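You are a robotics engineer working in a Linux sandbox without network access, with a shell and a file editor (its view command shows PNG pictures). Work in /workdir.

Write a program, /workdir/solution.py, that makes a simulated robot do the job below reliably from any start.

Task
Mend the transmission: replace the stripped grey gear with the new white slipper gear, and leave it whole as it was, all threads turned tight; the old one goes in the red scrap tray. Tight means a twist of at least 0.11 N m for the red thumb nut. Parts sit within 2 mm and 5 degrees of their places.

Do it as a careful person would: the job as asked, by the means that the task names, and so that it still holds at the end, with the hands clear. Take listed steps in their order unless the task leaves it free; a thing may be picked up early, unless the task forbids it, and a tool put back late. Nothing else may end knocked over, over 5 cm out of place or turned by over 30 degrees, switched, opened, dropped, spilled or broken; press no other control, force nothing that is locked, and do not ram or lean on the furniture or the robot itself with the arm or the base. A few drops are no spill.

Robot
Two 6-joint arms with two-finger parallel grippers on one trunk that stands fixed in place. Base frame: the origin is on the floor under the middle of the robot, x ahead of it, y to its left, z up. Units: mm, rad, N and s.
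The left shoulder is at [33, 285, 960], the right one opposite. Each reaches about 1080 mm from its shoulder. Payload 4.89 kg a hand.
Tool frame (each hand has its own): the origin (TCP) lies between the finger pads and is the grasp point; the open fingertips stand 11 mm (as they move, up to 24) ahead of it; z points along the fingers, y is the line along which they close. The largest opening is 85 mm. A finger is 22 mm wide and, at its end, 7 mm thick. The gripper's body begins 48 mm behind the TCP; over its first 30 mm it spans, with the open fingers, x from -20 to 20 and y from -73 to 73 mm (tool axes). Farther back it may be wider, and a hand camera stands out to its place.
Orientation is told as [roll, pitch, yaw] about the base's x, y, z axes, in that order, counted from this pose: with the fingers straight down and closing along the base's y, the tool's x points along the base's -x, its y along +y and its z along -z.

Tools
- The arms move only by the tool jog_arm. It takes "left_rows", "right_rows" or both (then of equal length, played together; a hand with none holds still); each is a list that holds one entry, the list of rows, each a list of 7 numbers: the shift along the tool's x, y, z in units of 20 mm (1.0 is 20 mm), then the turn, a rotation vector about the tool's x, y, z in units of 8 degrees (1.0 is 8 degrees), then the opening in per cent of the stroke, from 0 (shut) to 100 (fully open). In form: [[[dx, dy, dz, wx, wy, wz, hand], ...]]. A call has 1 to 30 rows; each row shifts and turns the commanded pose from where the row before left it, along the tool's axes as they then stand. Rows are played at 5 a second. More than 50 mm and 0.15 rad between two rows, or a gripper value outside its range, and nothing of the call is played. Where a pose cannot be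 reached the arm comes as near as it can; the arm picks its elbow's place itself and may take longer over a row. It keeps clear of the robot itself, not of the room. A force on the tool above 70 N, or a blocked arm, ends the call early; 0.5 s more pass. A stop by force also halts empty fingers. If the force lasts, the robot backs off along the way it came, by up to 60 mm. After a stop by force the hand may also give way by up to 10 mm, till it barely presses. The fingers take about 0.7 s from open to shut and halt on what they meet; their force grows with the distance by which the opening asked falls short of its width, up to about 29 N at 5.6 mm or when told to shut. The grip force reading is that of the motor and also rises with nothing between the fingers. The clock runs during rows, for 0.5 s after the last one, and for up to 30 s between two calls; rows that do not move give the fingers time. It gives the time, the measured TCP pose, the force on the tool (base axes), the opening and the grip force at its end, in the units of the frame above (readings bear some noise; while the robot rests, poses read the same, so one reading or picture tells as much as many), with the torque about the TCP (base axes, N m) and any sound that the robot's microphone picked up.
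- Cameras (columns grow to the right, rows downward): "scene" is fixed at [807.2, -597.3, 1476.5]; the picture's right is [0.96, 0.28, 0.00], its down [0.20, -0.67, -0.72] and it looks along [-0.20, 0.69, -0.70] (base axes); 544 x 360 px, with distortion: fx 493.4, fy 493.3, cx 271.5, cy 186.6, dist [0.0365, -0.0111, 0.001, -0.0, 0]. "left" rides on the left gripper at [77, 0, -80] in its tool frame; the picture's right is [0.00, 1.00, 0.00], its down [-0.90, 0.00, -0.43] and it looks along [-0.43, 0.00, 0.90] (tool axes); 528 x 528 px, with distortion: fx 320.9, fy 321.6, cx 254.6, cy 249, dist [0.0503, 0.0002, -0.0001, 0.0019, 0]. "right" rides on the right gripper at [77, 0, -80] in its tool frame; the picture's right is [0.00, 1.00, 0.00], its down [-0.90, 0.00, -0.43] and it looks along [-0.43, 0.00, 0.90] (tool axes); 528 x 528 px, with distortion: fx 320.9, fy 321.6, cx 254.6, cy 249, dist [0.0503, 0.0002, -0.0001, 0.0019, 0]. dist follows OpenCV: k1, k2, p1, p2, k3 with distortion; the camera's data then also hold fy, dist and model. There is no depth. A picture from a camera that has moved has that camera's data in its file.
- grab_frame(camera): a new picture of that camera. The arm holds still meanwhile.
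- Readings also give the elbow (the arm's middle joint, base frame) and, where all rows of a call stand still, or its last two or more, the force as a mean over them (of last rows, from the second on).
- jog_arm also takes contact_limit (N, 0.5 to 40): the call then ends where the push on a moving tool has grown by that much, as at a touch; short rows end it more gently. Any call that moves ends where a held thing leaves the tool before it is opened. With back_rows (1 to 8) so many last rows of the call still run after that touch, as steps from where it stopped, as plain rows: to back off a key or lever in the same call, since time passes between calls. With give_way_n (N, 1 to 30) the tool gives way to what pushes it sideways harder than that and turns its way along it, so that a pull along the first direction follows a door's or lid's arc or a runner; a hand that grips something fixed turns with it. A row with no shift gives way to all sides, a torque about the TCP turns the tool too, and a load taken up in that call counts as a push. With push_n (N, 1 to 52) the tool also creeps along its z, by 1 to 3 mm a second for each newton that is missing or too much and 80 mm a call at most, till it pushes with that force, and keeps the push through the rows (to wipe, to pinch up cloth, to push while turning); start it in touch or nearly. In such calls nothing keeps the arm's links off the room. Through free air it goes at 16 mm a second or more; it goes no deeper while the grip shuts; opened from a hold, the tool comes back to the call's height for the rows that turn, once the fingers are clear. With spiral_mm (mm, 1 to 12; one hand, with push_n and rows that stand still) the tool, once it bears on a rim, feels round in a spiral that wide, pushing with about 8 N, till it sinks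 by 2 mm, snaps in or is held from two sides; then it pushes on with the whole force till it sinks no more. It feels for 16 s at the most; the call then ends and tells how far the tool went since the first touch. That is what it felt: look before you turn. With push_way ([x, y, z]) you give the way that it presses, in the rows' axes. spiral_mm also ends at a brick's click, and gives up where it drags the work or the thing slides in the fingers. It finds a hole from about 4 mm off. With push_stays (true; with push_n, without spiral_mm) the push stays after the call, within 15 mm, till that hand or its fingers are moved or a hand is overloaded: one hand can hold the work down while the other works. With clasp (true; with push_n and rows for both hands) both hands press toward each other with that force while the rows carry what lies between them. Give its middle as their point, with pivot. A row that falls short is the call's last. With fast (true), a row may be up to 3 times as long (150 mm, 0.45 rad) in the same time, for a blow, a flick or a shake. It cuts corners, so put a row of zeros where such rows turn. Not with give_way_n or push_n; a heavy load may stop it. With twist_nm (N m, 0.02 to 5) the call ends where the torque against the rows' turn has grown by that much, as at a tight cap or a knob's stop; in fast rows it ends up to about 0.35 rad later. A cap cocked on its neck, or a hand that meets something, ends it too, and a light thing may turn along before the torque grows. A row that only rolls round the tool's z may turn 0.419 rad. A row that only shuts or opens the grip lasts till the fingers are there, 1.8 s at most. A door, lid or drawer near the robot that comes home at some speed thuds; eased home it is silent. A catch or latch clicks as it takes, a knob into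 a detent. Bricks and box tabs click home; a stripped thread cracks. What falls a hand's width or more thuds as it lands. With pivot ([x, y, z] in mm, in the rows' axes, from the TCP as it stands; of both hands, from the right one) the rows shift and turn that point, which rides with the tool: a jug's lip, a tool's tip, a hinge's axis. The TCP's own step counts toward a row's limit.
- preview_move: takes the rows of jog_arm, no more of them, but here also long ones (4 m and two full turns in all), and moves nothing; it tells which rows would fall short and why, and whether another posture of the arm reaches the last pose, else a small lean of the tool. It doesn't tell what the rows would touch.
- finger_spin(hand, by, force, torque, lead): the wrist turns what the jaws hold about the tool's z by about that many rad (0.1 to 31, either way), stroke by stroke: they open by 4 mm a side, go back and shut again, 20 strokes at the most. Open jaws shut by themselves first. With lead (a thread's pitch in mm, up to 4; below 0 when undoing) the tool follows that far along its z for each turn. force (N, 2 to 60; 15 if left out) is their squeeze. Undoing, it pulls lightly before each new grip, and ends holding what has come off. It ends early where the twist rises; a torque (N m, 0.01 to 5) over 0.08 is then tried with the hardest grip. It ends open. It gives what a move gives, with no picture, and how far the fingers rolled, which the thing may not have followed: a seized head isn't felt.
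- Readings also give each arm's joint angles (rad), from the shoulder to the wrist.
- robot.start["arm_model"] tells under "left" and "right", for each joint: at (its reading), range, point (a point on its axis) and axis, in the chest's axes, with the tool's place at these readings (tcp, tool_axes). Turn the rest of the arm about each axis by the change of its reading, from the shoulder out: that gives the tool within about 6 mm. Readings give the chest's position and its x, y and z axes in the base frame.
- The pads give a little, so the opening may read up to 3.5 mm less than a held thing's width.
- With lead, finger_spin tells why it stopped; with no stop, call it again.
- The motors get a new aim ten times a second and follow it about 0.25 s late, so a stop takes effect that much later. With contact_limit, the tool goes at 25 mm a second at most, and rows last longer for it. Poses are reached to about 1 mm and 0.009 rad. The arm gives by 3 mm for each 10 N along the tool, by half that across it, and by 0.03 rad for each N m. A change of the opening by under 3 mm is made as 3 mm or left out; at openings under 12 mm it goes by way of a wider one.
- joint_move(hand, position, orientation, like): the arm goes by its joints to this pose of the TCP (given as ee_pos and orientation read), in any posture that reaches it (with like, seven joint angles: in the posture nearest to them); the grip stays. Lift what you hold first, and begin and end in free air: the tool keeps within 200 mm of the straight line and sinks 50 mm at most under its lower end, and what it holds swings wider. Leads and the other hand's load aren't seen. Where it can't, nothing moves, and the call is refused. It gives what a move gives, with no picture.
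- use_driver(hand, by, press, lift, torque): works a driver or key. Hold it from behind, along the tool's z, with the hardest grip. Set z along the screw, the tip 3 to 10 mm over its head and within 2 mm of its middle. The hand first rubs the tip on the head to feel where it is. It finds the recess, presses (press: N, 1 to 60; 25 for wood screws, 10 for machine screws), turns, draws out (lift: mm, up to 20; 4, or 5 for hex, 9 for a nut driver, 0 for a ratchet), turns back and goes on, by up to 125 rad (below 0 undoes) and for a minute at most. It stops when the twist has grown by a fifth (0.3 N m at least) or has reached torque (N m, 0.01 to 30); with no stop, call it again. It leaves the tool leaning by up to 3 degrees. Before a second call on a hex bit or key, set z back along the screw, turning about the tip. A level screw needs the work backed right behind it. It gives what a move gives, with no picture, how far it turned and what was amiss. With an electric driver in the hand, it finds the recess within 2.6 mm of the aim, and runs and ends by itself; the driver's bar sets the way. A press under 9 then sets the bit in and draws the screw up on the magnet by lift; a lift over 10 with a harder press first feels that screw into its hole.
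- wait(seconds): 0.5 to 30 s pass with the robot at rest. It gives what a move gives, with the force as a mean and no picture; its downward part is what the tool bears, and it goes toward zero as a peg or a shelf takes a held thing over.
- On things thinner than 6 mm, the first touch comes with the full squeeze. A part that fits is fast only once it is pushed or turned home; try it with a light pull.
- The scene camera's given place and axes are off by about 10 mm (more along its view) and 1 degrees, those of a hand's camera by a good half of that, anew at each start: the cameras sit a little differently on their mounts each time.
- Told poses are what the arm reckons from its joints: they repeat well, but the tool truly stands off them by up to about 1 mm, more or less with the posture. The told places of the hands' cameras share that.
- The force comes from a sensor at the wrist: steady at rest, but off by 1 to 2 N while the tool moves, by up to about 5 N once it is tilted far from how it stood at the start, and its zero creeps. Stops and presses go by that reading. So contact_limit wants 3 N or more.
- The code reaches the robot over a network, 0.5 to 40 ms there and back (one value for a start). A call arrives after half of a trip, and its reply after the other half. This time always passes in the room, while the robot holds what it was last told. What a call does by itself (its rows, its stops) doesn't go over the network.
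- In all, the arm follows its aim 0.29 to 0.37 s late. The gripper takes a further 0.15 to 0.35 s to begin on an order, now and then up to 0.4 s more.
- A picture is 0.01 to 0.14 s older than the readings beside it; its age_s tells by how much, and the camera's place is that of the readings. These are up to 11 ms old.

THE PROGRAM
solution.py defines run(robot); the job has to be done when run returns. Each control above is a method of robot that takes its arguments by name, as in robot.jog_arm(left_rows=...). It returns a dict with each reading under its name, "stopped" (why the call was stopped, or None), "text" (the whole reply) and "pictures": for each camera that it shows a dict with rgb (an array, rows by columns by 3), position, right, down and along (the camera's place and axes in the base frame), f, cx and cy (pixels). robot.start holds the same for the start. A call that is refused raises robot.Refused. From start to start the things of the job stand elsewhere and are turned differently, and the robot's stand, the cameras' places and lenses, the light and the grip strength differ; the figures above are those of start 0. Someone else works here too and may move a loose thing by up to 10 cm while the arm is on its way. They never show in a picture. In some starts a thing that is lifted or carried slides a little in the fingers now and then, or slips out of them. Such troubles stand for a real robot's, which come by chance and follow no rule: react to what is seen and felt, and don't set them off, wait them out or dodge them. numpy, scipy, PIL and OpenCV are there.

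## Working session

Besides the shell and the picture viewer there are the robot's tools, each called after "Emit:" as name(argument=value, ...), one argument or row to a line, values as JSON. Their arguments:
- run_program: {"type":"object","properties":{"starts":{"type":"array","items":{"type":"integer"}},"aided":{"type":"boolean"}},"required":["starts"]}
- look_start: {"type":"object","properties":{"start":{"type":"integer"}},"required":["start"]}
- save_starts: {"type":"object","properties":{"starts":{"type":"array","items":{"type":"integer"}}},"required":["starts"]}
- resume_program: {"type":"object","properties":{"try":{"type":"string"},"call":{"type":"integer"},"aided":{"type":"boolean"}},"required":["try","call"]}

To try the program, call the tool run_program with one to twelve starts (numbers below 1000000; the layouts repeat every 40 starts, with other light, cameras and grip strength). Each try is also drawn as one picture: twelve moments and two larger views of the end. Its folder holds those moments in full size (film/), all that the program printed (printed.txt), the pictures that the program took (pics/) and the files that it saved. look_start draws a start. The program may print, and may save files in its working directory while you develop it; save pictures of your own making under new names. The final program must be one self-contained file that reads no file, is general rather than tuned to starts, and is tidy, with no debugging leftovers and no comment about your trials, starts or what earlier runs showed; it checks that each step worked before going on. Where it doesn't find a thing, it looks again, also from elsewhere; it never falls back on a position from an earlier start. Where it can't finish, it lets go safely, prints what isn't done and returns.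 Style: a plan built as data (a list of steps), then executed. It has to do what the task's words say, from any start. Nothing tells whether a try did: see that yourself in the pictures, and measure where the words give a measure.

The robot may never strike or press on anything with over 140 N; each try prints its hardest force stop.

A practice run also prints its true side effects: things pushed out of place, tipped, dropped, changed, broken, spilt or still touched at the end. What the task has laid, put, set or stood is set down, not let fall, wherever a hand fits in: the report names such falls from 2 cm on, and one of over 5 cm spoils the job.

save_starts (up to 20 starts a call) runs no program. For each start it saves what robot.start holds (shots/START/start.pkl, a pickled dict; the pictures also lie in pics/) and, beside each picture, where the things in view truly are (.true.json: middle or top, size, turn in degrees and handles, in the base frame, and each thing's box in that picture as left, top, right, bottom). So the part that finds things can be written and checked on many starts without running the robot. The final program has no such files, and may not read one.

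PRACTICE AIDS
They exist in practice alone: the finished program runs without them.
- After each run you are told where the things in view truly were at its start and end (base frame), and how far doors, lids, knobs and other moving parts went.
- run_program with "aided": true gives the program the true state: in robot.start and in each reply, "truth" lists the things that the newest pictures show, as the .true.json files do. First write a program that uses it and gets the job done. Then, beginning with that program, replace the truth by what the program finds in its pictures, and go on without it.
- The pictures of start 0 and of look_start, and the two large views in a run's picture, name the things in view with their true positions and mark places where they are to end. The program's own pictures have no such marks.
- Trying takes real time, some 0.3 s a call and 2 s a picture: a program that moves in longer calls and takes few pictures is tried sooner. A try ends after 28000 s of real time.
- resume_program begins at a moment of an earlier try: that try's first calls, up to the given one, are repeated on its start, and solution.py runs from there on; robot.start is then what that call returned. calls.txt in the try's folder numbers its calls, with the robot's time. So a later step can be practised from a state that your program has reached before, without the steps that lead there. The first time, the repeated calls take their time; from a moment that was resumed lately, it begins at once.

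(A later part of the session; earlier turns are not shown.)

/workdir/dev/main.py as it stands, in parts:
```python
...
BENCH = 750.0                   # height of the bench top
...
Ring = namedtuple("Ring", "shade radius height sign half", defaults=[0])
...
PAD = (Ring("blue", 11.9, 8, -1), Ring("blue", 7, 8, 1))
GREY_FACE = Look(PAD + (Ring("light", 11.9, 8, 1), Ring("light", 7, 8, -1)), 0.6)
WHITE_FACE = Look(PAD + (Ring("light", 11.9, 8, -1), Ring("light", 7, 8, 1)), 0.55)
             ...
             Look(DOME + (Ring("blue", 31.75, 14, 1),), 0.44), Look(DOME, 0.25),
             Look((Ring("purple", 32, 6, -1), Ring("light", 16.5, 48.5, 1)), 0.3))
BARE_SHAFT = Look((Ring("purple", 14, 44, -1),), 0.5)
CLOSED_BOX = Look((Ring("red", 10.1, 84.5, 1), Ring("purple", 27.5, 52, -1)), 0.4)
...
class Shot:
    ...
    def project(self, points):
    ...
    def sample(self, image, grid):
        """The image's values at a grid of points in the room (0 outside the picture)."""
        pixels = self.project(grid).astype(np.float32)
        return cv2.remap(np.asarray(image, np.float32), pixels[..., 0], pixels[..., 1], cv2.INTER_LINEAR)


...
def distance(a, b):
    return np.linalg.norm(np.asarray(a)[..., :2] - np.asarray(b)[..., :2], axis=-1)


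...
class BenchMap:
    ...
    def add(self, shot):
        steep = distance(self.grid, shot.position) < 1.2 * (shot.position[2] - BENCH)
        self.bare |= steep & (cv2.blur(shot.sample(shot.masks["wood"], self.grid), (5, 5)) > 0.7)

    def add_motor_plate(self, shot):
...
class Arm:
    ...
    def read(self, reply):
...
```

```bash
        self.regrip_nut(start)
        done = arm.move(dict(yaw=(start + end) / 2), dict(dz=(end - start) / (2 * np.pi)), dict(yaw=end), **options)
        self.nut_rise = np.clip(self.nut_rise + (arm.yaw - start) / (2 * np.pi), 0, THREAD)
        return done

    def unscrew(self):
        """Undoes the nut and ends gripping it."""
        low, high = self.arm.yaw_range()
        idle = self.arm.lift
        for _ in range(12):
            self.turn_nut(low, high)
            if self.nut_rise > THREAD / 2 and not self.nut_is_fast(idle):
                self.nut_rise = THREAD
                return
        raise Setback("the thumb nut does not come off")

    def start_thread(self):
        """Sets the held nut on the shaft and turns it, about its own axis, until the thread has it."""
        arm = self.arm
        self.carry(dict(to=arm.shaft, yaw=0))
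        high = arm.yaw_range()[1]
        offset = self.line_up(NUT, high)
        idle = arm.lift
        self.lower_onto_shaft(NUT, THREAD, 1.3)
        axis, z = arm.aim[:2] - offset * heading(arm.yaw), arm.position[2]
        for end in (high - 3.0, high - 5.6):
            yaws = np.linspace(arm.yaw, end, 25)[1:]
            self.carry(dict(z=z - 2), *[dict(to=axis + offset * heading(yaw), yaw=yaw) for yaw in yaws], dict(z=z))
            if self.nut_is_fast(idle):
                self.held, self.nut_rise = None, THREAD - 0.5
                return
        raise Setback("the thumb nut does not catch the thread")

    def strain_nut(self):
        """Turns the nut on in small steps until the pads slip; gives the twist that it was seen to bear."""
        arm = self.arm
        idle = self.regrip_nut(arm.yaw_range()[1])
        twists = []
        for _ in range(20):
            arm.go(dict(yaw=arm.yaw - 0.12, rest=2))
            twists.append(arm.twist - idle)
        return sorted(twists)[-2]

    # The steps of the plan

    def survey(self):
        """Finds the transmission, the scrap tray and the new gear."""
        if self.map is None:
            self.shaft = self.find_transmission()
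        self.use()
        shots = [self.hover(self.shaft, OVERVIEW), self.scene()]
        self.tray = first_found(*(find_tray(shot, self.shaft, 300) for shot in shots))
        if self.tray is None:
            self.seek_tray()
        if not any(self.see(NEW_GEAR, shot, self.shaft, 350) for shot in shots):
            self.seek(NEW_GEAR)

    def find_transmission(self):
        def pictures():
            yield from (Shot(picture) for picture in self.robot.start["pictures"].values())
            for arm in self.arms:
                self.stand_aside(arm)
            yield self.scene()
            for arm in self.arms:
                for angle in (-0.6, 0.0, 0.6):
                    arm.go(dict(to=[*(arm.base + 700 * heading(angle)), BENCH + 330], rest=1))
                    yield arm.look()
                self.stand_aside(arm)

        self.arm = None
        for shot in pictures():
            place = find_motor_plate(shot)
            if place is not None:
                return place
        raise Setback("the transmission is not to be seen")

    def take_off(self, part):
        """Takes a part off the shaft and stands it on the bench."""
        self.use()
        if self.inspect_shaft() is part:
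            self.lift_off(part)
            self.park()
        elif not self.see(part, self.hover(self.places.get(part, self.shaft), OVERVIEW), self.arm.aim, 200):
            self.seek(part)

    def scrap(self, part):
        """Takes the old gear off the shaft and lays it in the tray."""
        arm = self.use([*self.tray[0], CARRY + 25])
        self.tray = first_found(find_tray(self.hover(self.tray[0], TRAVEL + 30), self.tray[0], 130))
        if self.tray is None:
            self.seek_tray()
        if self.inspect_shaft() is part:
            self.lift_off(part)
        else:
            self.pick_up(part)
        for _ in range(4):
            middle, angle = self.tray
            choices = [yaw for yaw in angle + np.pi * np.array([-1.5, -0.5, 0.5, 1.5]) if abs(yaw) < 2.2]
            self.carry(dict(to=arm.within(middle, arm.aim[2], 2), yaw=self.grip_yaw(part, middle, choices), rest=1))
            seen = find_tray(arm.look(), middle, 130)
            if seen is None:
                break
            if distance(seen[0], middle) < 8 and distance(arm.position, middle) < 8:
                self.set_down(part, BENCH + 5, wider=8)
                place = find_round(self.hover(middle, TRAVEL - 30, arm.yaw), part.loose, middle, BENCH + 4, 25)
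                if place is None:
                    raise Setback(f"the {part.name} is not to be seen in the tray")
                return
            self.tray = seen
        raise Setback("the scrap tray is not where it was seen")

    def fit(self, part):
        """Puts a part from the bench onto the shaft."""
        if self.is_back_on(part):
            return
        self.pick_up(part)
        self.line_up(part)
        self.lower_onto_shaft(part, 0, 4)
        self.let_go(part, 12)
        self.confirm(part)

    def screw_on(self, part):
        """Starts the nut on its thread, runs it down and tightens it."""
        if not self.is_back_on(part):
            self.pick_up(part)
            self.start_thread()
        else:
            self.reach_for(part, self.arm.shaft, BENCH + part.seat + self.nut_rise)
        low, high = self.arm.yaw_range()
        borne = 0.0
        for stroke in range(14):
            if self.turn_nut(high, low, twist_nm=0.08) and stroke < 8 or self.nut_rise > 1.5:
                continue
            borne = self.strain_nut()
            if borne > 1.2 * TIGHT:
                break
        if borne < TIGHT:
            raise Setback(f"the {part.name} bears only {borne:.2f} N m")
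        self.nut_rise = 0.0
        self.let_go(part)
        self.confirm(part)

    def snap_on(self, part):
        """Sets the cover over the gear and presses it home with the shut fingers."""
        if not self.is_back_on(part):
            self.pick_up(part)
            self.line_up(part)
            self.lower_onto_shaft(part, 1.5, 4)
            self.let_go(part)
        arm, top = self.arm, BENCH + part.seat + part.height + 24
        arm.go(dict(z=top + 10, step=15), dict(to=arm.shaft, gap=0))
        arm.heard = ""
        arm.move(dict(z=top - 20, step=1.5), contact_limit=32)
        snapped = "snap" in arm.heard
        arm.go(dict(z=top + 15, step=10))
        if not snapped:
            self.lift_off(part)
            raise Setback(f"the {part.name} did not snap home")
        self.confirm(part)

    def is_back_on(self, part):
        """Whether a part whose fitting was broken off has ended on the shaft all the same."""
        near = distance(self.places.get(part, self.shaft), self.shaft) < 40
        return near and self.use() and self.inspect_shaft() is part

    def confirm(self, part):
        if self.inspect_shaft() is not part:
            raise Setback(f"the {part.name} is not to be seen on the shaft")
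        self.places.pop(part, None)

    def withdraw(self):
        """Takes the hand clear of the work."""
        if self.arm:
            self.rise()
            self.arm.go(dict(to=self.arm.within(self.arm.aim, OVERVIEW), gap=OPEN))

    def recover(self):
        """After a setback: stands a held part on the bench, or lets go of what is fast, and lifts the hand."""
        arm = self.arm
        if self.held:
            self.carry(dict(z=grip_height(self.held, CARRY), step=8))
            self.park()
        elif arm:
            arm.move(dict(gap=min(OPEN, arm.gap + 12) if arm.opening == 0 else arm.opening))
            self.rise()


def first_found(*results):
    return next((result for result in results if result is not None), None)


Step = namedtuple("Step", "words action parts")
PLAN = [
    Step("find the transmission, the scrap tray and the white gear", Job.survey, ()),
    Step("take off the cover", Job.take_off, (COVER,)),
    Step("unscrew the thumb nut", Job.take_off, (NUT,)),
    Step("take off the spring", Job.take_off, (SPRING,)),
    Step("take off the pressure plate", Job.take_off, (PLATE,)),
    Step("lay the grey gear in the scrap tray", Job.scrap, (OLD_GEAR,)),
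    Step("fit the white gear", Job.fit, (NEW_GEAR,)),
    Step("put back the pressure plate", Job.fit, (PLATE,)),
    Step("put back the spring", Job.fit, (SPRING,)),
    Step("screw the thumb nut on tight", Job.screw_on, (NUT,)),
    Step("snap the cover back on", Job.snap_on, (COVER,)),
    Step("take the hands clear", Job.withdraw, ()),
]


def succeeds(robot, attempts, action, *arguments, between=None):
    """Tries an action up to so many times, telling what went wrong each time."""
    for _ in range(attempts):
        try:
            action(*arguments)
            return True
        except (Setback, robot.Refused) as trouble:
            print(f"Setback: {trouble}")
            if between:
                between()
    return False


def run(robot):
    job = Job(robot)
    for number, step in enumerate(PLAN):
        if not succeeds(robot, ATTEMPTS, step.action, job, *step.parts,
                        between=lambda: succeeds(robot, 3, job.recover)):
            succeeds(robot, 1, job.withdraw)
            print("Not done: " + "; ".join(left.words for left in PLAN[number:-1]))
            return
    print("The transmission is mended.")
E
cat > wrap.py <<'E'


# ======== development logging ========
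import pickle as _pk, sys as _sys, time as _time, traceback as _tb
np.set_printoptions(precision=1,suppress=True,linewidth=250)
_LOG=open('log.txt','w'); _ST=dict(clock=0,n=0,truth={},calls=0)
_NAMES={'clear gear cover':'cover','red thumb nut':'nut','green slipper spring':'spring','silver pressure plate':'plate','stripped grey gear':'old','white slipper gear':'new','red scrap tray':'tray'}
def _log(*a): print('[%5.1f #%d]'%(_ST['clock'],_ST['calls']),*a,file=_LOG,flush=True)
def _where():
    f=_sys._getframe(2); out=[]
    while f:
        n=f.f_code.co_name
        if n not in('move','go','run','_run','succeeds','<lambda>','<module>','call','carry','<genexpr>','<listcomp>') and f.f_code.co_filename==_where.__code__.co_filename: out.append(n)
        f=f.f_back
    return '>'.join(out[::-1])
def _truth(d):
    for t in d.get('truth',[]):
        k=_NAMES.get(t['name'])
        if k and 'centre' in t:
            new=(tuple(t['centre']),t.get('tilt')); old=_ST['truth'].get(k); _ST['truth'][k]=new
            if old is None or np.abs(np.subtract(old[0],new[0])).max()>1.5 or abs((old[1] or 0)-(new[1] or 0))>1: _log('      TRUE',k,t['centre'],'yaw',t.get('yaw'),'tilt',t.get('tilt'))
class _Proxy:
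    def __init__(s,r): s._r=r; s.start=r.start; s.Refused=r.Refused; _truth(r.start)
    def __getattr__(s,name):
        def call(**k):
            _ST['calls']+=1; d=getattr(s._r,name)(**k)
            if name=='grab_frame':
                _ST['n']+=1; cam=k['camera']; job=_ST.get('job'); a=job and next((a for a in job.arms if a.side==cam),None); _truth(d); w=_where()
                _pk.dump(dict(pic=d['pictures'][cam],p=a and a.position,R=a and a.axes,mount=a and a.mount,gap=a and a.gap,truth=dict(_ST['truth']),side=cam,where=w),open('s%03d_%s.pkl'%(_ST['n'],w.replace('>','-')),'wb')); _log('  pic',_ST['n'],w)
            else:
                side='left' if 'left_rows' in k or k.get('hand')=='left' else 'right'; _ST['clock']=d['clock']; g=lambda n:np.array(d[side+'_'+n])
                said=' '.join(l for l in d['text'].split('\n') if not l.startswith(('left_','right_','chest','clock','right joints','left joints')))
                said=said.replace("the force on the tool changed by as much as was asked; the commanded pose now lies on the row's line, as far along as the tool got",'TOUCH')
                _log(side[0],_where(),g('ee_pos'),'yaw %.2f'%g('orientation')[2],'gap',g('finger_gap'),'sq',g('finger_force'),'f',g('ft_force'),'tw',g('wrist_torque')[2],said)
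            return d
        return call
_likeness=likeness
def likeness(*a):
    p,s=_likeness(*a); _ST['score']=s.max(); return p,s
_find_round=find_round
def find_round(shot,look,centre,z,span,shun=()):
    r=_find_round(shot,look,centre,z,span,shun)
    name=next((p.name+'.'+k for p in(OLD_GEAR,NEW_GEAR,PLATE,SPRING,NUT,COVER) for k in('loose','held','fitted') if getattr(p,k) is look),'bare' if look is BARE_SHAFT else 'box')
    _log('      find',name,r,'score %.2f/%.2f'%(_ST['score'],look.least),'span',span); return r
_find_tray=find_tray
def find_tray(*a):
    r=_find_tray(*a); _log('      tray',r and (r[0],round(np.degrees(r[1])))); return r
_fit_mount=fit_mount
def fit_mount(shots,c):
    r=_fit_mount(shots,c); _log('      mount',None if r is None else (r-shots[0].told_mount)*[1,1,1,1e3,1e3,1e3]); return r
_init=Job.__init__
def _newinit(s,r): _init(s,r); _ST['job']=s
Job.__init__=_newinit
_sinit=Setback.__init__
def _setb(s,*a): _sinit(s,*a); _log('SETBACK',*a)
Setback.__init__=_setb
_strain=Job.strain_nut
def _st(s): r=_strain(s); _log('BORNE %.3f'%r); return r
Job.strain_nut=_st
_run=run
def run(robot):
    t=_time.time()
    try: _run(_Proxy(robot))
    except Exception: _log('CRASH',_tb.format_exc()); print('CRASH')
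    _log('END real %.0f s'%(_time.time()-t))
    j=_ST['job']
    if j.map is not None: cv2.imwrite('map.png',np.dstack([j.map.bare*200,j.map.bare*200,j.map.blocked*255]).astype(np.uint8))
E
cat > mk.sh <<'E'
cd /workdir/dev; cat main.py "$@" > ../solution.py; python3 -c "import ast;ast.parse(open('../solution.py').read())"
E
cat > t15.py <<'E'
from main import *; from tl import *; from pm import sheet
import main
FIX=pickle.load(open('mount.pkl','rb')); ims=[]
_l=main.likeness; SC=[0]
def lk(*a): p,s=_l(*a); SC[0]=float(s.max()); return p,s
main.likeness=lk
cov={}
for run in sorted(glob.glob('../runs/013*')):
    A=load(run); S=lambda d:Shot(d['pic'],d['p'],FIX[os.path.basename(run),d['side']]); c=np.array(A[0]['truth']['stripped grey gear']['centre'][:2])
    m=BenchMap(c)
    for d in A[:6]: m.add(S(d)); m.add_motor_plate(S(d))
    ims.append(np.dstack([m.blocked*255,m.bare*160,np.minimum(m.room([])*4,255)])[::-1,::-1])
    o=run[-7:]
    for d in A:
        if d['name'] in('cal0','cal1','held_old','carried_old','parked_old','far_new'):
            t=d['truth']['red scrap tray']; t0=time.time(); r=find_tray(S(d),np.array(t['centre'])+20,130)
            o+=' %s:%s'%(d['name'][:5],None if r is None else '%.0f,%.0f'%(distance(r[0],t['centre']),(np.degrees(r[1])-t['yaw']+90)%180-90))
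        if d['name'] in('on_cover','cal5','fitted_cover','on_nut','fitted_nut'):
            p=find_round(S(d),NUT.fitted,c,824,4); find_round(S(d),COVER.fitted,p,789,0.6); cov.setdefault(d['name'],[]).append(SC[0])
        if d['name'] in('on_old','fitted_new','far_new','above_new','bare','on_spring','fitted_spring','fitted_plate','on_plate'):
            for nm,look,z in(('W',WHITE_FACE,794),('G',GREY_FACE,794),('B',BARE_SHAFT,750),('S',SPRING.fitted,812)):
                if d['name']=='far_new':
                    if nm!='W': continue
                    find_round(S(d),look,d['p'],750,10)
                elif d['name']=='above_new':
                    if nm!='W': continue
                    find_round(S(d),look,d['p'],842,6)
                else: find_round(S(d),look,c,z,4)
                cov.setdefault(d['name']+nm,[]).append(SC[0])
    print(o)
for k in cov: print(k,'%.2f..%.2f'%(min(cov[k]),max(cov[k])),end=' | ')
sheet(ims,3,'/tmp/a.png',1)
E
python3 t15.py
```

```text
Traceback (most recent call last):
  File "/workdir/dev/t15.py", line 19, in <module>
    p=find_round(S(d),NUT.fitted,c,824,4); find_round(S(d),COVER.fitted,p,789,0.6); cov.setdefault(d['name'],[]).append(SC[0])
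                                           ~~~~~~~~~~^^^^^^^^^^^^^^^^^^^^^^^^^^^^^
  File "/workdir/dev/main.py", line 165, in find_round
    pixel = np.linalg.norm(shot.position - [*centre[:2], z]) / shot.focal[0]
                                             ~~~~~~^^^^
TypeError: 'NoneType' object is not subscriptable
```

View /tmp/a.png

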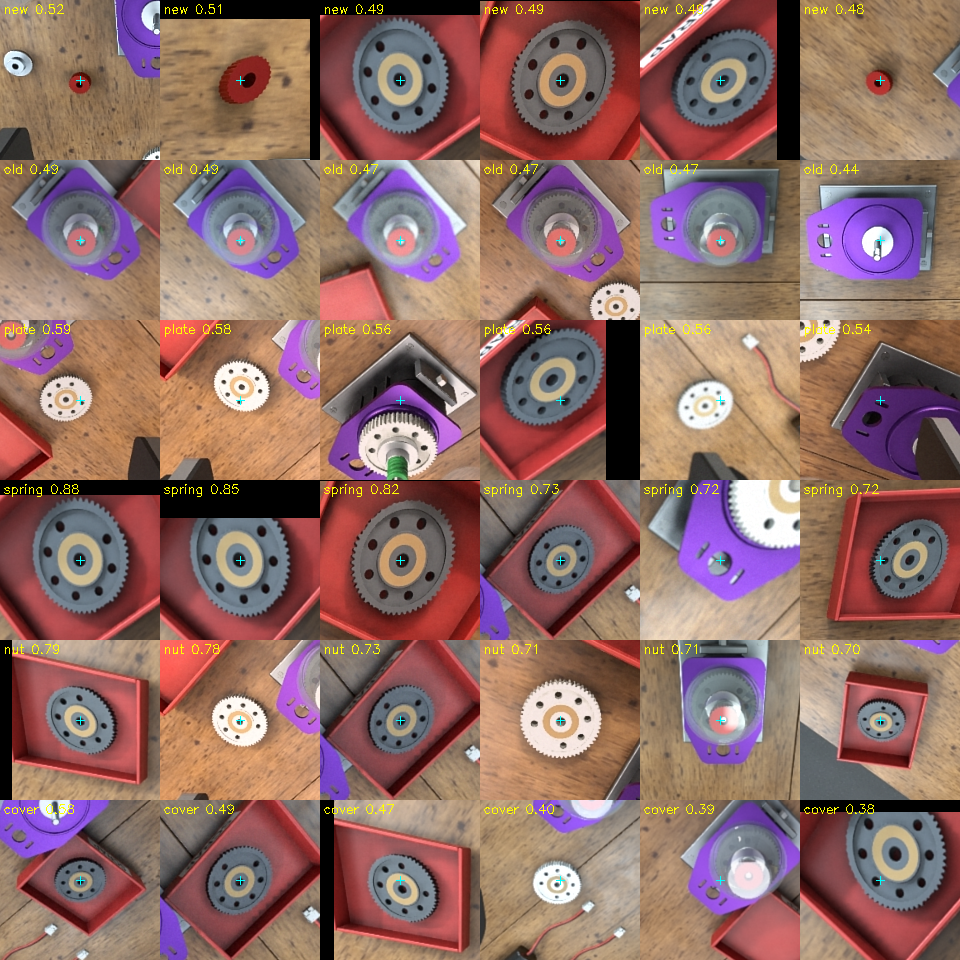

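```bash
cd /workdir/dev; sed -i "s/if d\['name'\] in('on_cover','cal5','fitted_cover','on_nut','fitted_nut'):/if d['name'] in('on_cover','fitted_cover','on_nut','fitted_nut') or d is A[5]:/" t15.py; python3 t15.py
```

```text
_start1 cal0:5,1 cal1:4,1 held_:12,83 carri:2,-1 parke:8,1 cal0:5,1 cal1:4,2 far_n:None
start13 cal0:None cal1:2,-0 held_:None carri:2,-1 parke:5,0 far_n:None
start18 cal0:2,-2 cal1:2,-1 held_:3,0 carri:0,0 parke:3,-0 cal0:2,-1 cal1:2,-1 far_n:None
_start2 cal0:0,-0 cal1:1,-0 held_:3,1 carri:4,1 parke:4,1 far_n:None
start20 cal0:1,1 cal1:2,0 held_:17,-90 carri:3,0 parke:5,-1 cal0:0,2 cal1:None far_n:None
_start5 cal0:3,-0 cal1:3,-0 held_:1,-0 carri:3,1 parke:5,0 far_n:3,-0
cal5 0.44..0.62 | on_cover 0.37..0.54 | on_nut -0.17..0.03 | on_springW 0.08..0.13 | on_springG 0.26..0.34 | on_springB 0.24..0.37 | on_springS 0.70..0.77 | on_plateW 0.08..0.15 | on_plateG 0.27..0.36 | on_plateB 0.12..0.26 | on_plateS 0.00..0.00 | on_oldW 0.09..0.12 | on_oldG 0.81..0.85 | on_oldB 0.72..0.75 | on_oldS 0.00..0.00 | bareW 0.06..0.12 | bareG 0.43..0.50 | bareB 0.89..0.92 | bareS 0.00..0.00 | far_newW 0.77..0.93 | above_newW 0.90..0.95 | fitted_newW 0.80..0.84 | fitted_newG 0.11..0.15 | fitted_newB 0.44..0.54 | fitted_newS 0.00..0.00 | fitted_plateW 0.08..0.16 | fitted_plateG 0.20..0.30 | fitted_plateB 0.04..0.13 | fitted_plateS 0.00..0.00 | fitted_springW 0.09..0.15 | fitted_springG 0.18..0.30 | fitted_springB 0.19..0.23 | fitted_springS 0.75..0.80 | fitted_nut -0.04..0.09 | fitted_cover 0.40..0.64 | 
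```

View /tmp/a.png

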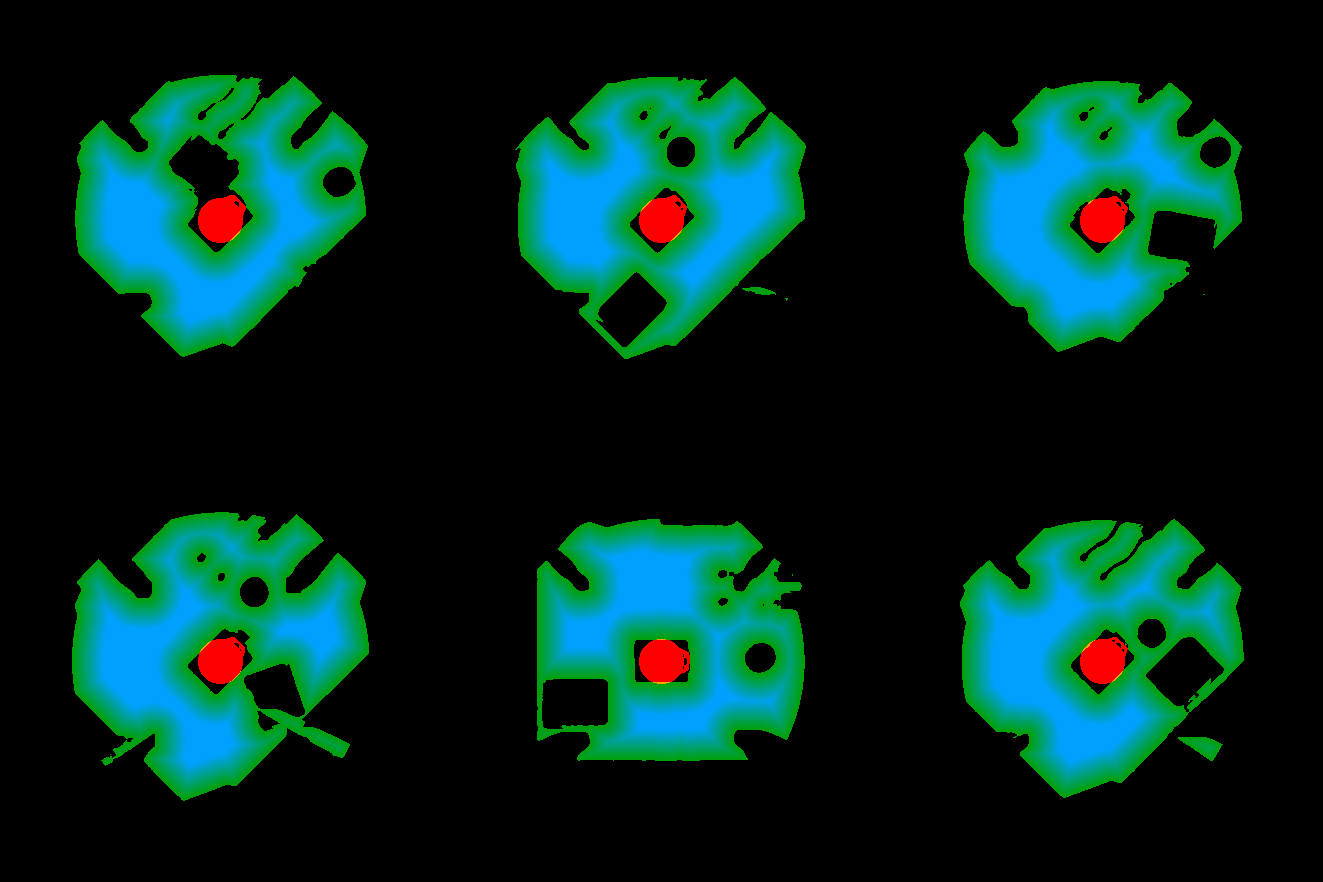

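```bash
cd /workdir/dev; python3 - <<'E'
s=open('main.py').read()
s=s.replace('''        steep = distance(self.grid, shot.position) < 1.2 * (shot.position[2] - BENCH)
        self.bare |= steep & (cv2.blur(shot.sample(shot.masks["wood"], self.grid), (5, 5)) > 0.7)
''','''        """Adds what the camera of an open hand sees, leaving out where the fingers are in its picture."""
        aside, down = np.moveaxis((shot.project(self.grid) - shot.middle) / shot.focal, -1, 0)
        clear = (down < 0.1) | (down < 0.6) & (np.abs(aside) < 0.25)
        steep = distance(self.grid, shot.position) < 1.2 * (shot.position[2] - BENCH)
        self.bare |= clear & steep & (cv2.blur(shot.sample(shot.masks["wood"], self.grid), (5, 5)) > 0.7)
''')
s=s.replace('Ring("light", 16.5, 48.5, 1)), 0.3))','Ring("light", 16.5, 48.5, 1)), 0.22))').replace('44, -1),), 0.5)','44, -1),), 0.75)').replace('Ring("light", 7, 8, -1)), 0.6)','Ring("light", 7, 8, -1)), 0.64)')
open('main.py','w').write(s)
E
sh mk.sh wrap.py
```

```text
(no output)
```

Emit:
run_program(
  starts=[40,41,48,53],
  aided=true,
)

```text
start 40: the program ran to its end; ended at 489 s after 283 calls; force stops 0; side effects: none; picture: runs/014_start40/film.png
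truly, at the start (base frame, mm): white slipper gear middle [833.0, -133.0, 754.0], turned -157.0 degrees; silver pressure plate middle [721.0, 14.0, 807.0], turned -45.0 degrees; green slipper spring middle [721.0, 14.0, 818.0], turned -45.0 degrees; red thumb nut middle [721.0, 14.0, 829.0], turned -45.0 degrees; clear gear cover middle [721.0, 14.0, 815.0], turned -45.0 degrees; stripped grey gear middle [721.0, 14.0, 798.0], turned -45.0 degrees; red scrap tray top [666.0, -72.0, 754.0], turned 53.0 degrees; red scrap tray middle [666.0, -72.0, 761.0], turned 53.0 degrees
truly, at the end (base frame, mm): white slipper gear middle [721.0, 15.0, 798.0], turned -157.0 degrees; silver pressure plate middle [721.0, 14.0, 807.0], turned -47.0 degrees; green slipper spring middle [721.0, 14.0, 818.0], turned -49.0 degrees; red thumb nut middle [721.0, 14.0, 829.0], turned 47.0 degrees; clear gear cover middle [721.0, 14.0, 815.0], turned -44.0 degrees; stripped grey gear middle [669.0, -71.0, 758.0], turned -81.0 degrees; red scrap tray top [666.0, -72.0, 754.0], turned 53.0 degrees; red scrap tray middle [666.0, -72.0, 761.0], turned 53.0 degrees; green pack plug middle [889.0, 13.0, 753.0], turned 49.0 degrees; green pack lead middle [926.0, -29.0, 753.0]; gold pack plug middle [928.0, 52.0, 753.0], turned 49.0 degrees; gold pack lead middle [965.0, 10.0, 753.0]; charge current dial middle [955.0, 203.0, 806.0], turned to 0.0 degrees (shut -60.0, open 60.0); charger start key middle [987.0, 171.0, 800.0], slid to -0.0 (shut 0.0, open 2.0); green label pack middle [993.0, -95.0, 758.0], turned -45.0 degrees; gold label pack middle [1032.0, -57.0, 758.0], turned -45.0 degrees
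truly, parts that move: charge current dial turns from -60 (shut) to 60 (open) degrees: 0 at the start, 0 to 0 on the way, 0 at the end; charger start key slides from 0 (shut) to 2 (open) mm: -0 at the start, -0 to -0 on the way, -0 at the end; load test key slides from 0 (shut) to 2 (open) mm: -0 at the start, -0 to -0 on the way, -0 at the end
The transmission is mended.

start 41: the program ran to its end; ended at 484 s after 288 calls; force stops 0; side effects: none; picture: runs/014_start41/film.png
truly, at the start (base frame, mm): white slipper gear middle [867.0, -147.0, 754.0], turned -29.0 degrees; silver pressure plate middle [792.0, 85.0, 807.0], turned -45.0 degrees; red thumb nut middle [792.0, 85.0, 829.0], turned -45.0 degrees; clear gear cover middle [792.0, 85.0, 815.0], turned -45.0 degrees; stripped grey gear middle [792.0, 85.0, 798.0], turned -45.0 degrees; red scrap tray top [888.0, 113.0, 757.0], turned -131.0 degrees
truly, at the end (base frame, mm): white slipper gear middle [792.0, 85.0, 798.0], turned -30.0 degrees; silver pressure plate middle [792.0, 85.0, 807.0], turned -47.0 degrees; green slipper spring middle [792.0, 85.0, 818.0], turned -49.0 degrees; red thumb nut middle [792.0, 85.0, 829.0], turned 42.0 degrees; clear gear cover middle [792.0, 85.0, 815.0], turned -45.0 degrees; stripped grey gear middle [891.0, 113.0, 761.0], turned -85.0 degrees; red scrap tray top [888.0, 113.0, 757.0], turned -131.0 degrees; red scrap tray middle [889.0, 114.0, 764.0], turned -131.0 degrees; green pack plug middle [960.0, 83.0, 753.0], turned 49.0 degrees; green pack lead middle [997.0, 42.0, 753.0]; gold pack plug middle [998.0, 122.0, 753.0], turned 49.0 degrees; gold pack lead middle [1036.0, 81.0, 753.0]; green label pack middle [1064.0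, -25.0, 758.0], turned -45.0 degrees; gold label pack middle [1103.0, 14.0, 758.0], turned -45.0 degrees; pack charger middle [1071.0, 265.0, 776.0], turned -45.0 degrees; sponge middle [912.0, 403.0, 765.0]
truly, parts that move: charge current dial turns from -60 (shut) to 60 (open) degrees: 0 at the start, 0 to 0 on the way, 0 at the end; charger start key slides from 0 (shut) to 2 (open) mm: -0 at the start, -0 to -0 on the way, -0 at the end
The transmission is mended.

start 48: the program ran to its end; ended at 496 s after 293 calls; force stops 0; side effects: none; picture: runs/014_start48/film.png
truly, at the start (base frame, mm): white slipper gear middle [879.0, -33.0, 754.0], turned -143.0 degrees; silver pressure plate middle [792.0, 85.0, 807.0], turned -45.0 degrees; green slipper spring middle [792.0, 85.0, 818.0], turned -45.0 degrees; red thumb nut middle [792.0, 85.0, 829.0], turned -45.0 degrees; clear gear cover middle [792.0, 85.0, 815.0], turned -45.0 degrees; stripped grey gear middle [792.0, 85.0, 798.0], turned -45.0 degrees; red scrap tray top [711.0, 6.0, 754.0], turned -25.0 degrees; red scrap tray middle [711.0, 6.0, 761.0], turned -25.0 degrees
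truly, at the end (base frame, mm): white slipper gear middle [792.0, 85.0, 798.0], turned -143.0 degrees; silver pressure plate middle [792.0, 85.0, 807.0], turned -46.0 degrees; green slipper spring middle [792.0, 85.0, 818.0], turned -48.0 degrees; red thumb nut middle [792.0, 85.0, 829.0], turned 50.0 degrees; clear gear cover middle [792.0, 85.0, 815.0], turned -45.0 degrees; stripped grey gear middle [714.0, 6.0, 758.0], turned 21.0 degrees; red scrap tray top [711.0, 6.0, 754.0], turned -25.0 degrees; red scrap tray middle [711.0, 6.0, 761.0], turned -25.0 degrees; green pack plug middle [960.0, 83.0, 753.0], turned 49.0 degrees; green pack lead middle [997.0, 42.0, 753.0]; gold pack plug middle [998.0, 122.0, 753.0], turned 49.0 degrees; gold pack lead middle [1036.0, 81.0, 753.0]; green label pack middle [1064.0, -25.0, 758.0], turned -45.0 degrees; gold label pack middle [1103.0, 14.0, 758.0], turned -45.0 degrees; pack charger middle [1071.0, 265.0, 776.0], turned -45.0 degrees
truly, parts that move: charge current dial turns from -60 (shut) to 60 (open) degrees: 0 at the start, 0 to 0 on the way, 0 at the end; charger start key slides from 0 (shut) to 2 (open) mm: -0 at the start, -0 to -0 on the way, -0 at the end; load test key slides from 0 (shut) to 2 (open) mm: -0 at the start, -0 to -0 on the way, -0 at the end
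The transmission is mended.

start 53: the program ran to its end; ended at 478 s after 283 calls; force stops 0; side effects: none; picture: runs/014_start53/film.png
truly, at the start (base frame, mm): white slipper gear middle [856.0, 48.0, 754.0], turned 132.0 degrees; silver pressure plate middle [721.0, 85.0, 807.0], turned -45.0 degrees; green slipper spring middle [721.0, 85.0, 818.0], turned -45.0 degrees; red thumb nut middle [721.0, 85.0, 829.0], turned -45.0 degrees; clear gear cover middle [721.0, 85.0, 815.0], turned -45.0 degrees; stripped grey gear middle [721.0, 85.0, 798.0], turned -45.0 degrees; red scrap tray top [552.0, 141.0, 754.0], turned -45.0 degrees; red scrap tray middle [552.0, 141.0, 761.0], turned -45.0 degrees
truly, at the end (base frame, mm): white slipper gear middle [722.0, 85.0, 798.0], turned 108.0 degrees; silver pressure plate middle [721.0, 84.0, 807.0], turned -46.0 degrees; green slipper spring middle [721.0, 85.0, 818.0], turned -49.0 degrees; red thumb nut middle [721.0, 85.0, 829.0], turned 79.0 degrees; clear gear cover middle [721.0, 85.0, 815.0], turned -44.0 degrees; stripped grey gear middle [554.0, 141.0, 758.0], turned 0.0 degrees; red scrap tray top [552.0, 141.0, 754.0], turned -45.0 degrees; green pack plug middle [889.0, 83.0, 753.0], turned 49.0 degrees; red scrap tray middle [552.0, 141.0, 761.0], turned -45.0 degrees; green pack lead middle [926.0, 42.0, 753.0]; gold pack plug middle [928.0, 122.0, 753.0], turned 49.0 degrees; gold pack lead middle [965.0, 81.0, 753.0]; charge current dial middle [955.0, 274.0, 806.0], turned to 0.0 degrees (shut -60.0, open 60.0); charger start key middle [987.0, 242.0, 800.0], slid to -0.0 (shut 0.0, open 2.0); green label pack middle [993.0, -25.0, 758.0], turned -45.0 degrees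; gold label pack middle [1032.0, 14.0, 758.0], turned -45.0 degrees
truly, parts that move: charge current dial turns from -60 (shut) to 60 (open) degrees: 0 at the start, 0 to 0 on the way, 0 at the end; charger start key slides from 0 (shut) to 2 (open) mm: -0 at the start, -0 to -0 on the way, -0 at the end; load test key slides from 0 (shut) to 2 (open) mm: -0 at the start, -0 to -0 on the way, -0 at the end
The transmission is mended.
```

```bash
cd /workdir; ls; ls runs | tail -10; wc -l dev/main.py dev/wrap.py; cat dev/mk.sh
```

```text
__pycache__
dev
pics
runs
shots
solution.py
start0
013_start1
013_start13
013_start18
013_start2
013_start20
013_start5
014_start40
014_start41
014_start48
014_start53
  950 dev/main.py
   67 dev/wrap.py
 1017 total
cd /workdir/dev; cat main.py "$@" > ../solution.py; python3 -c "import ast;ast.parse(open('../solution.py').read())"
```

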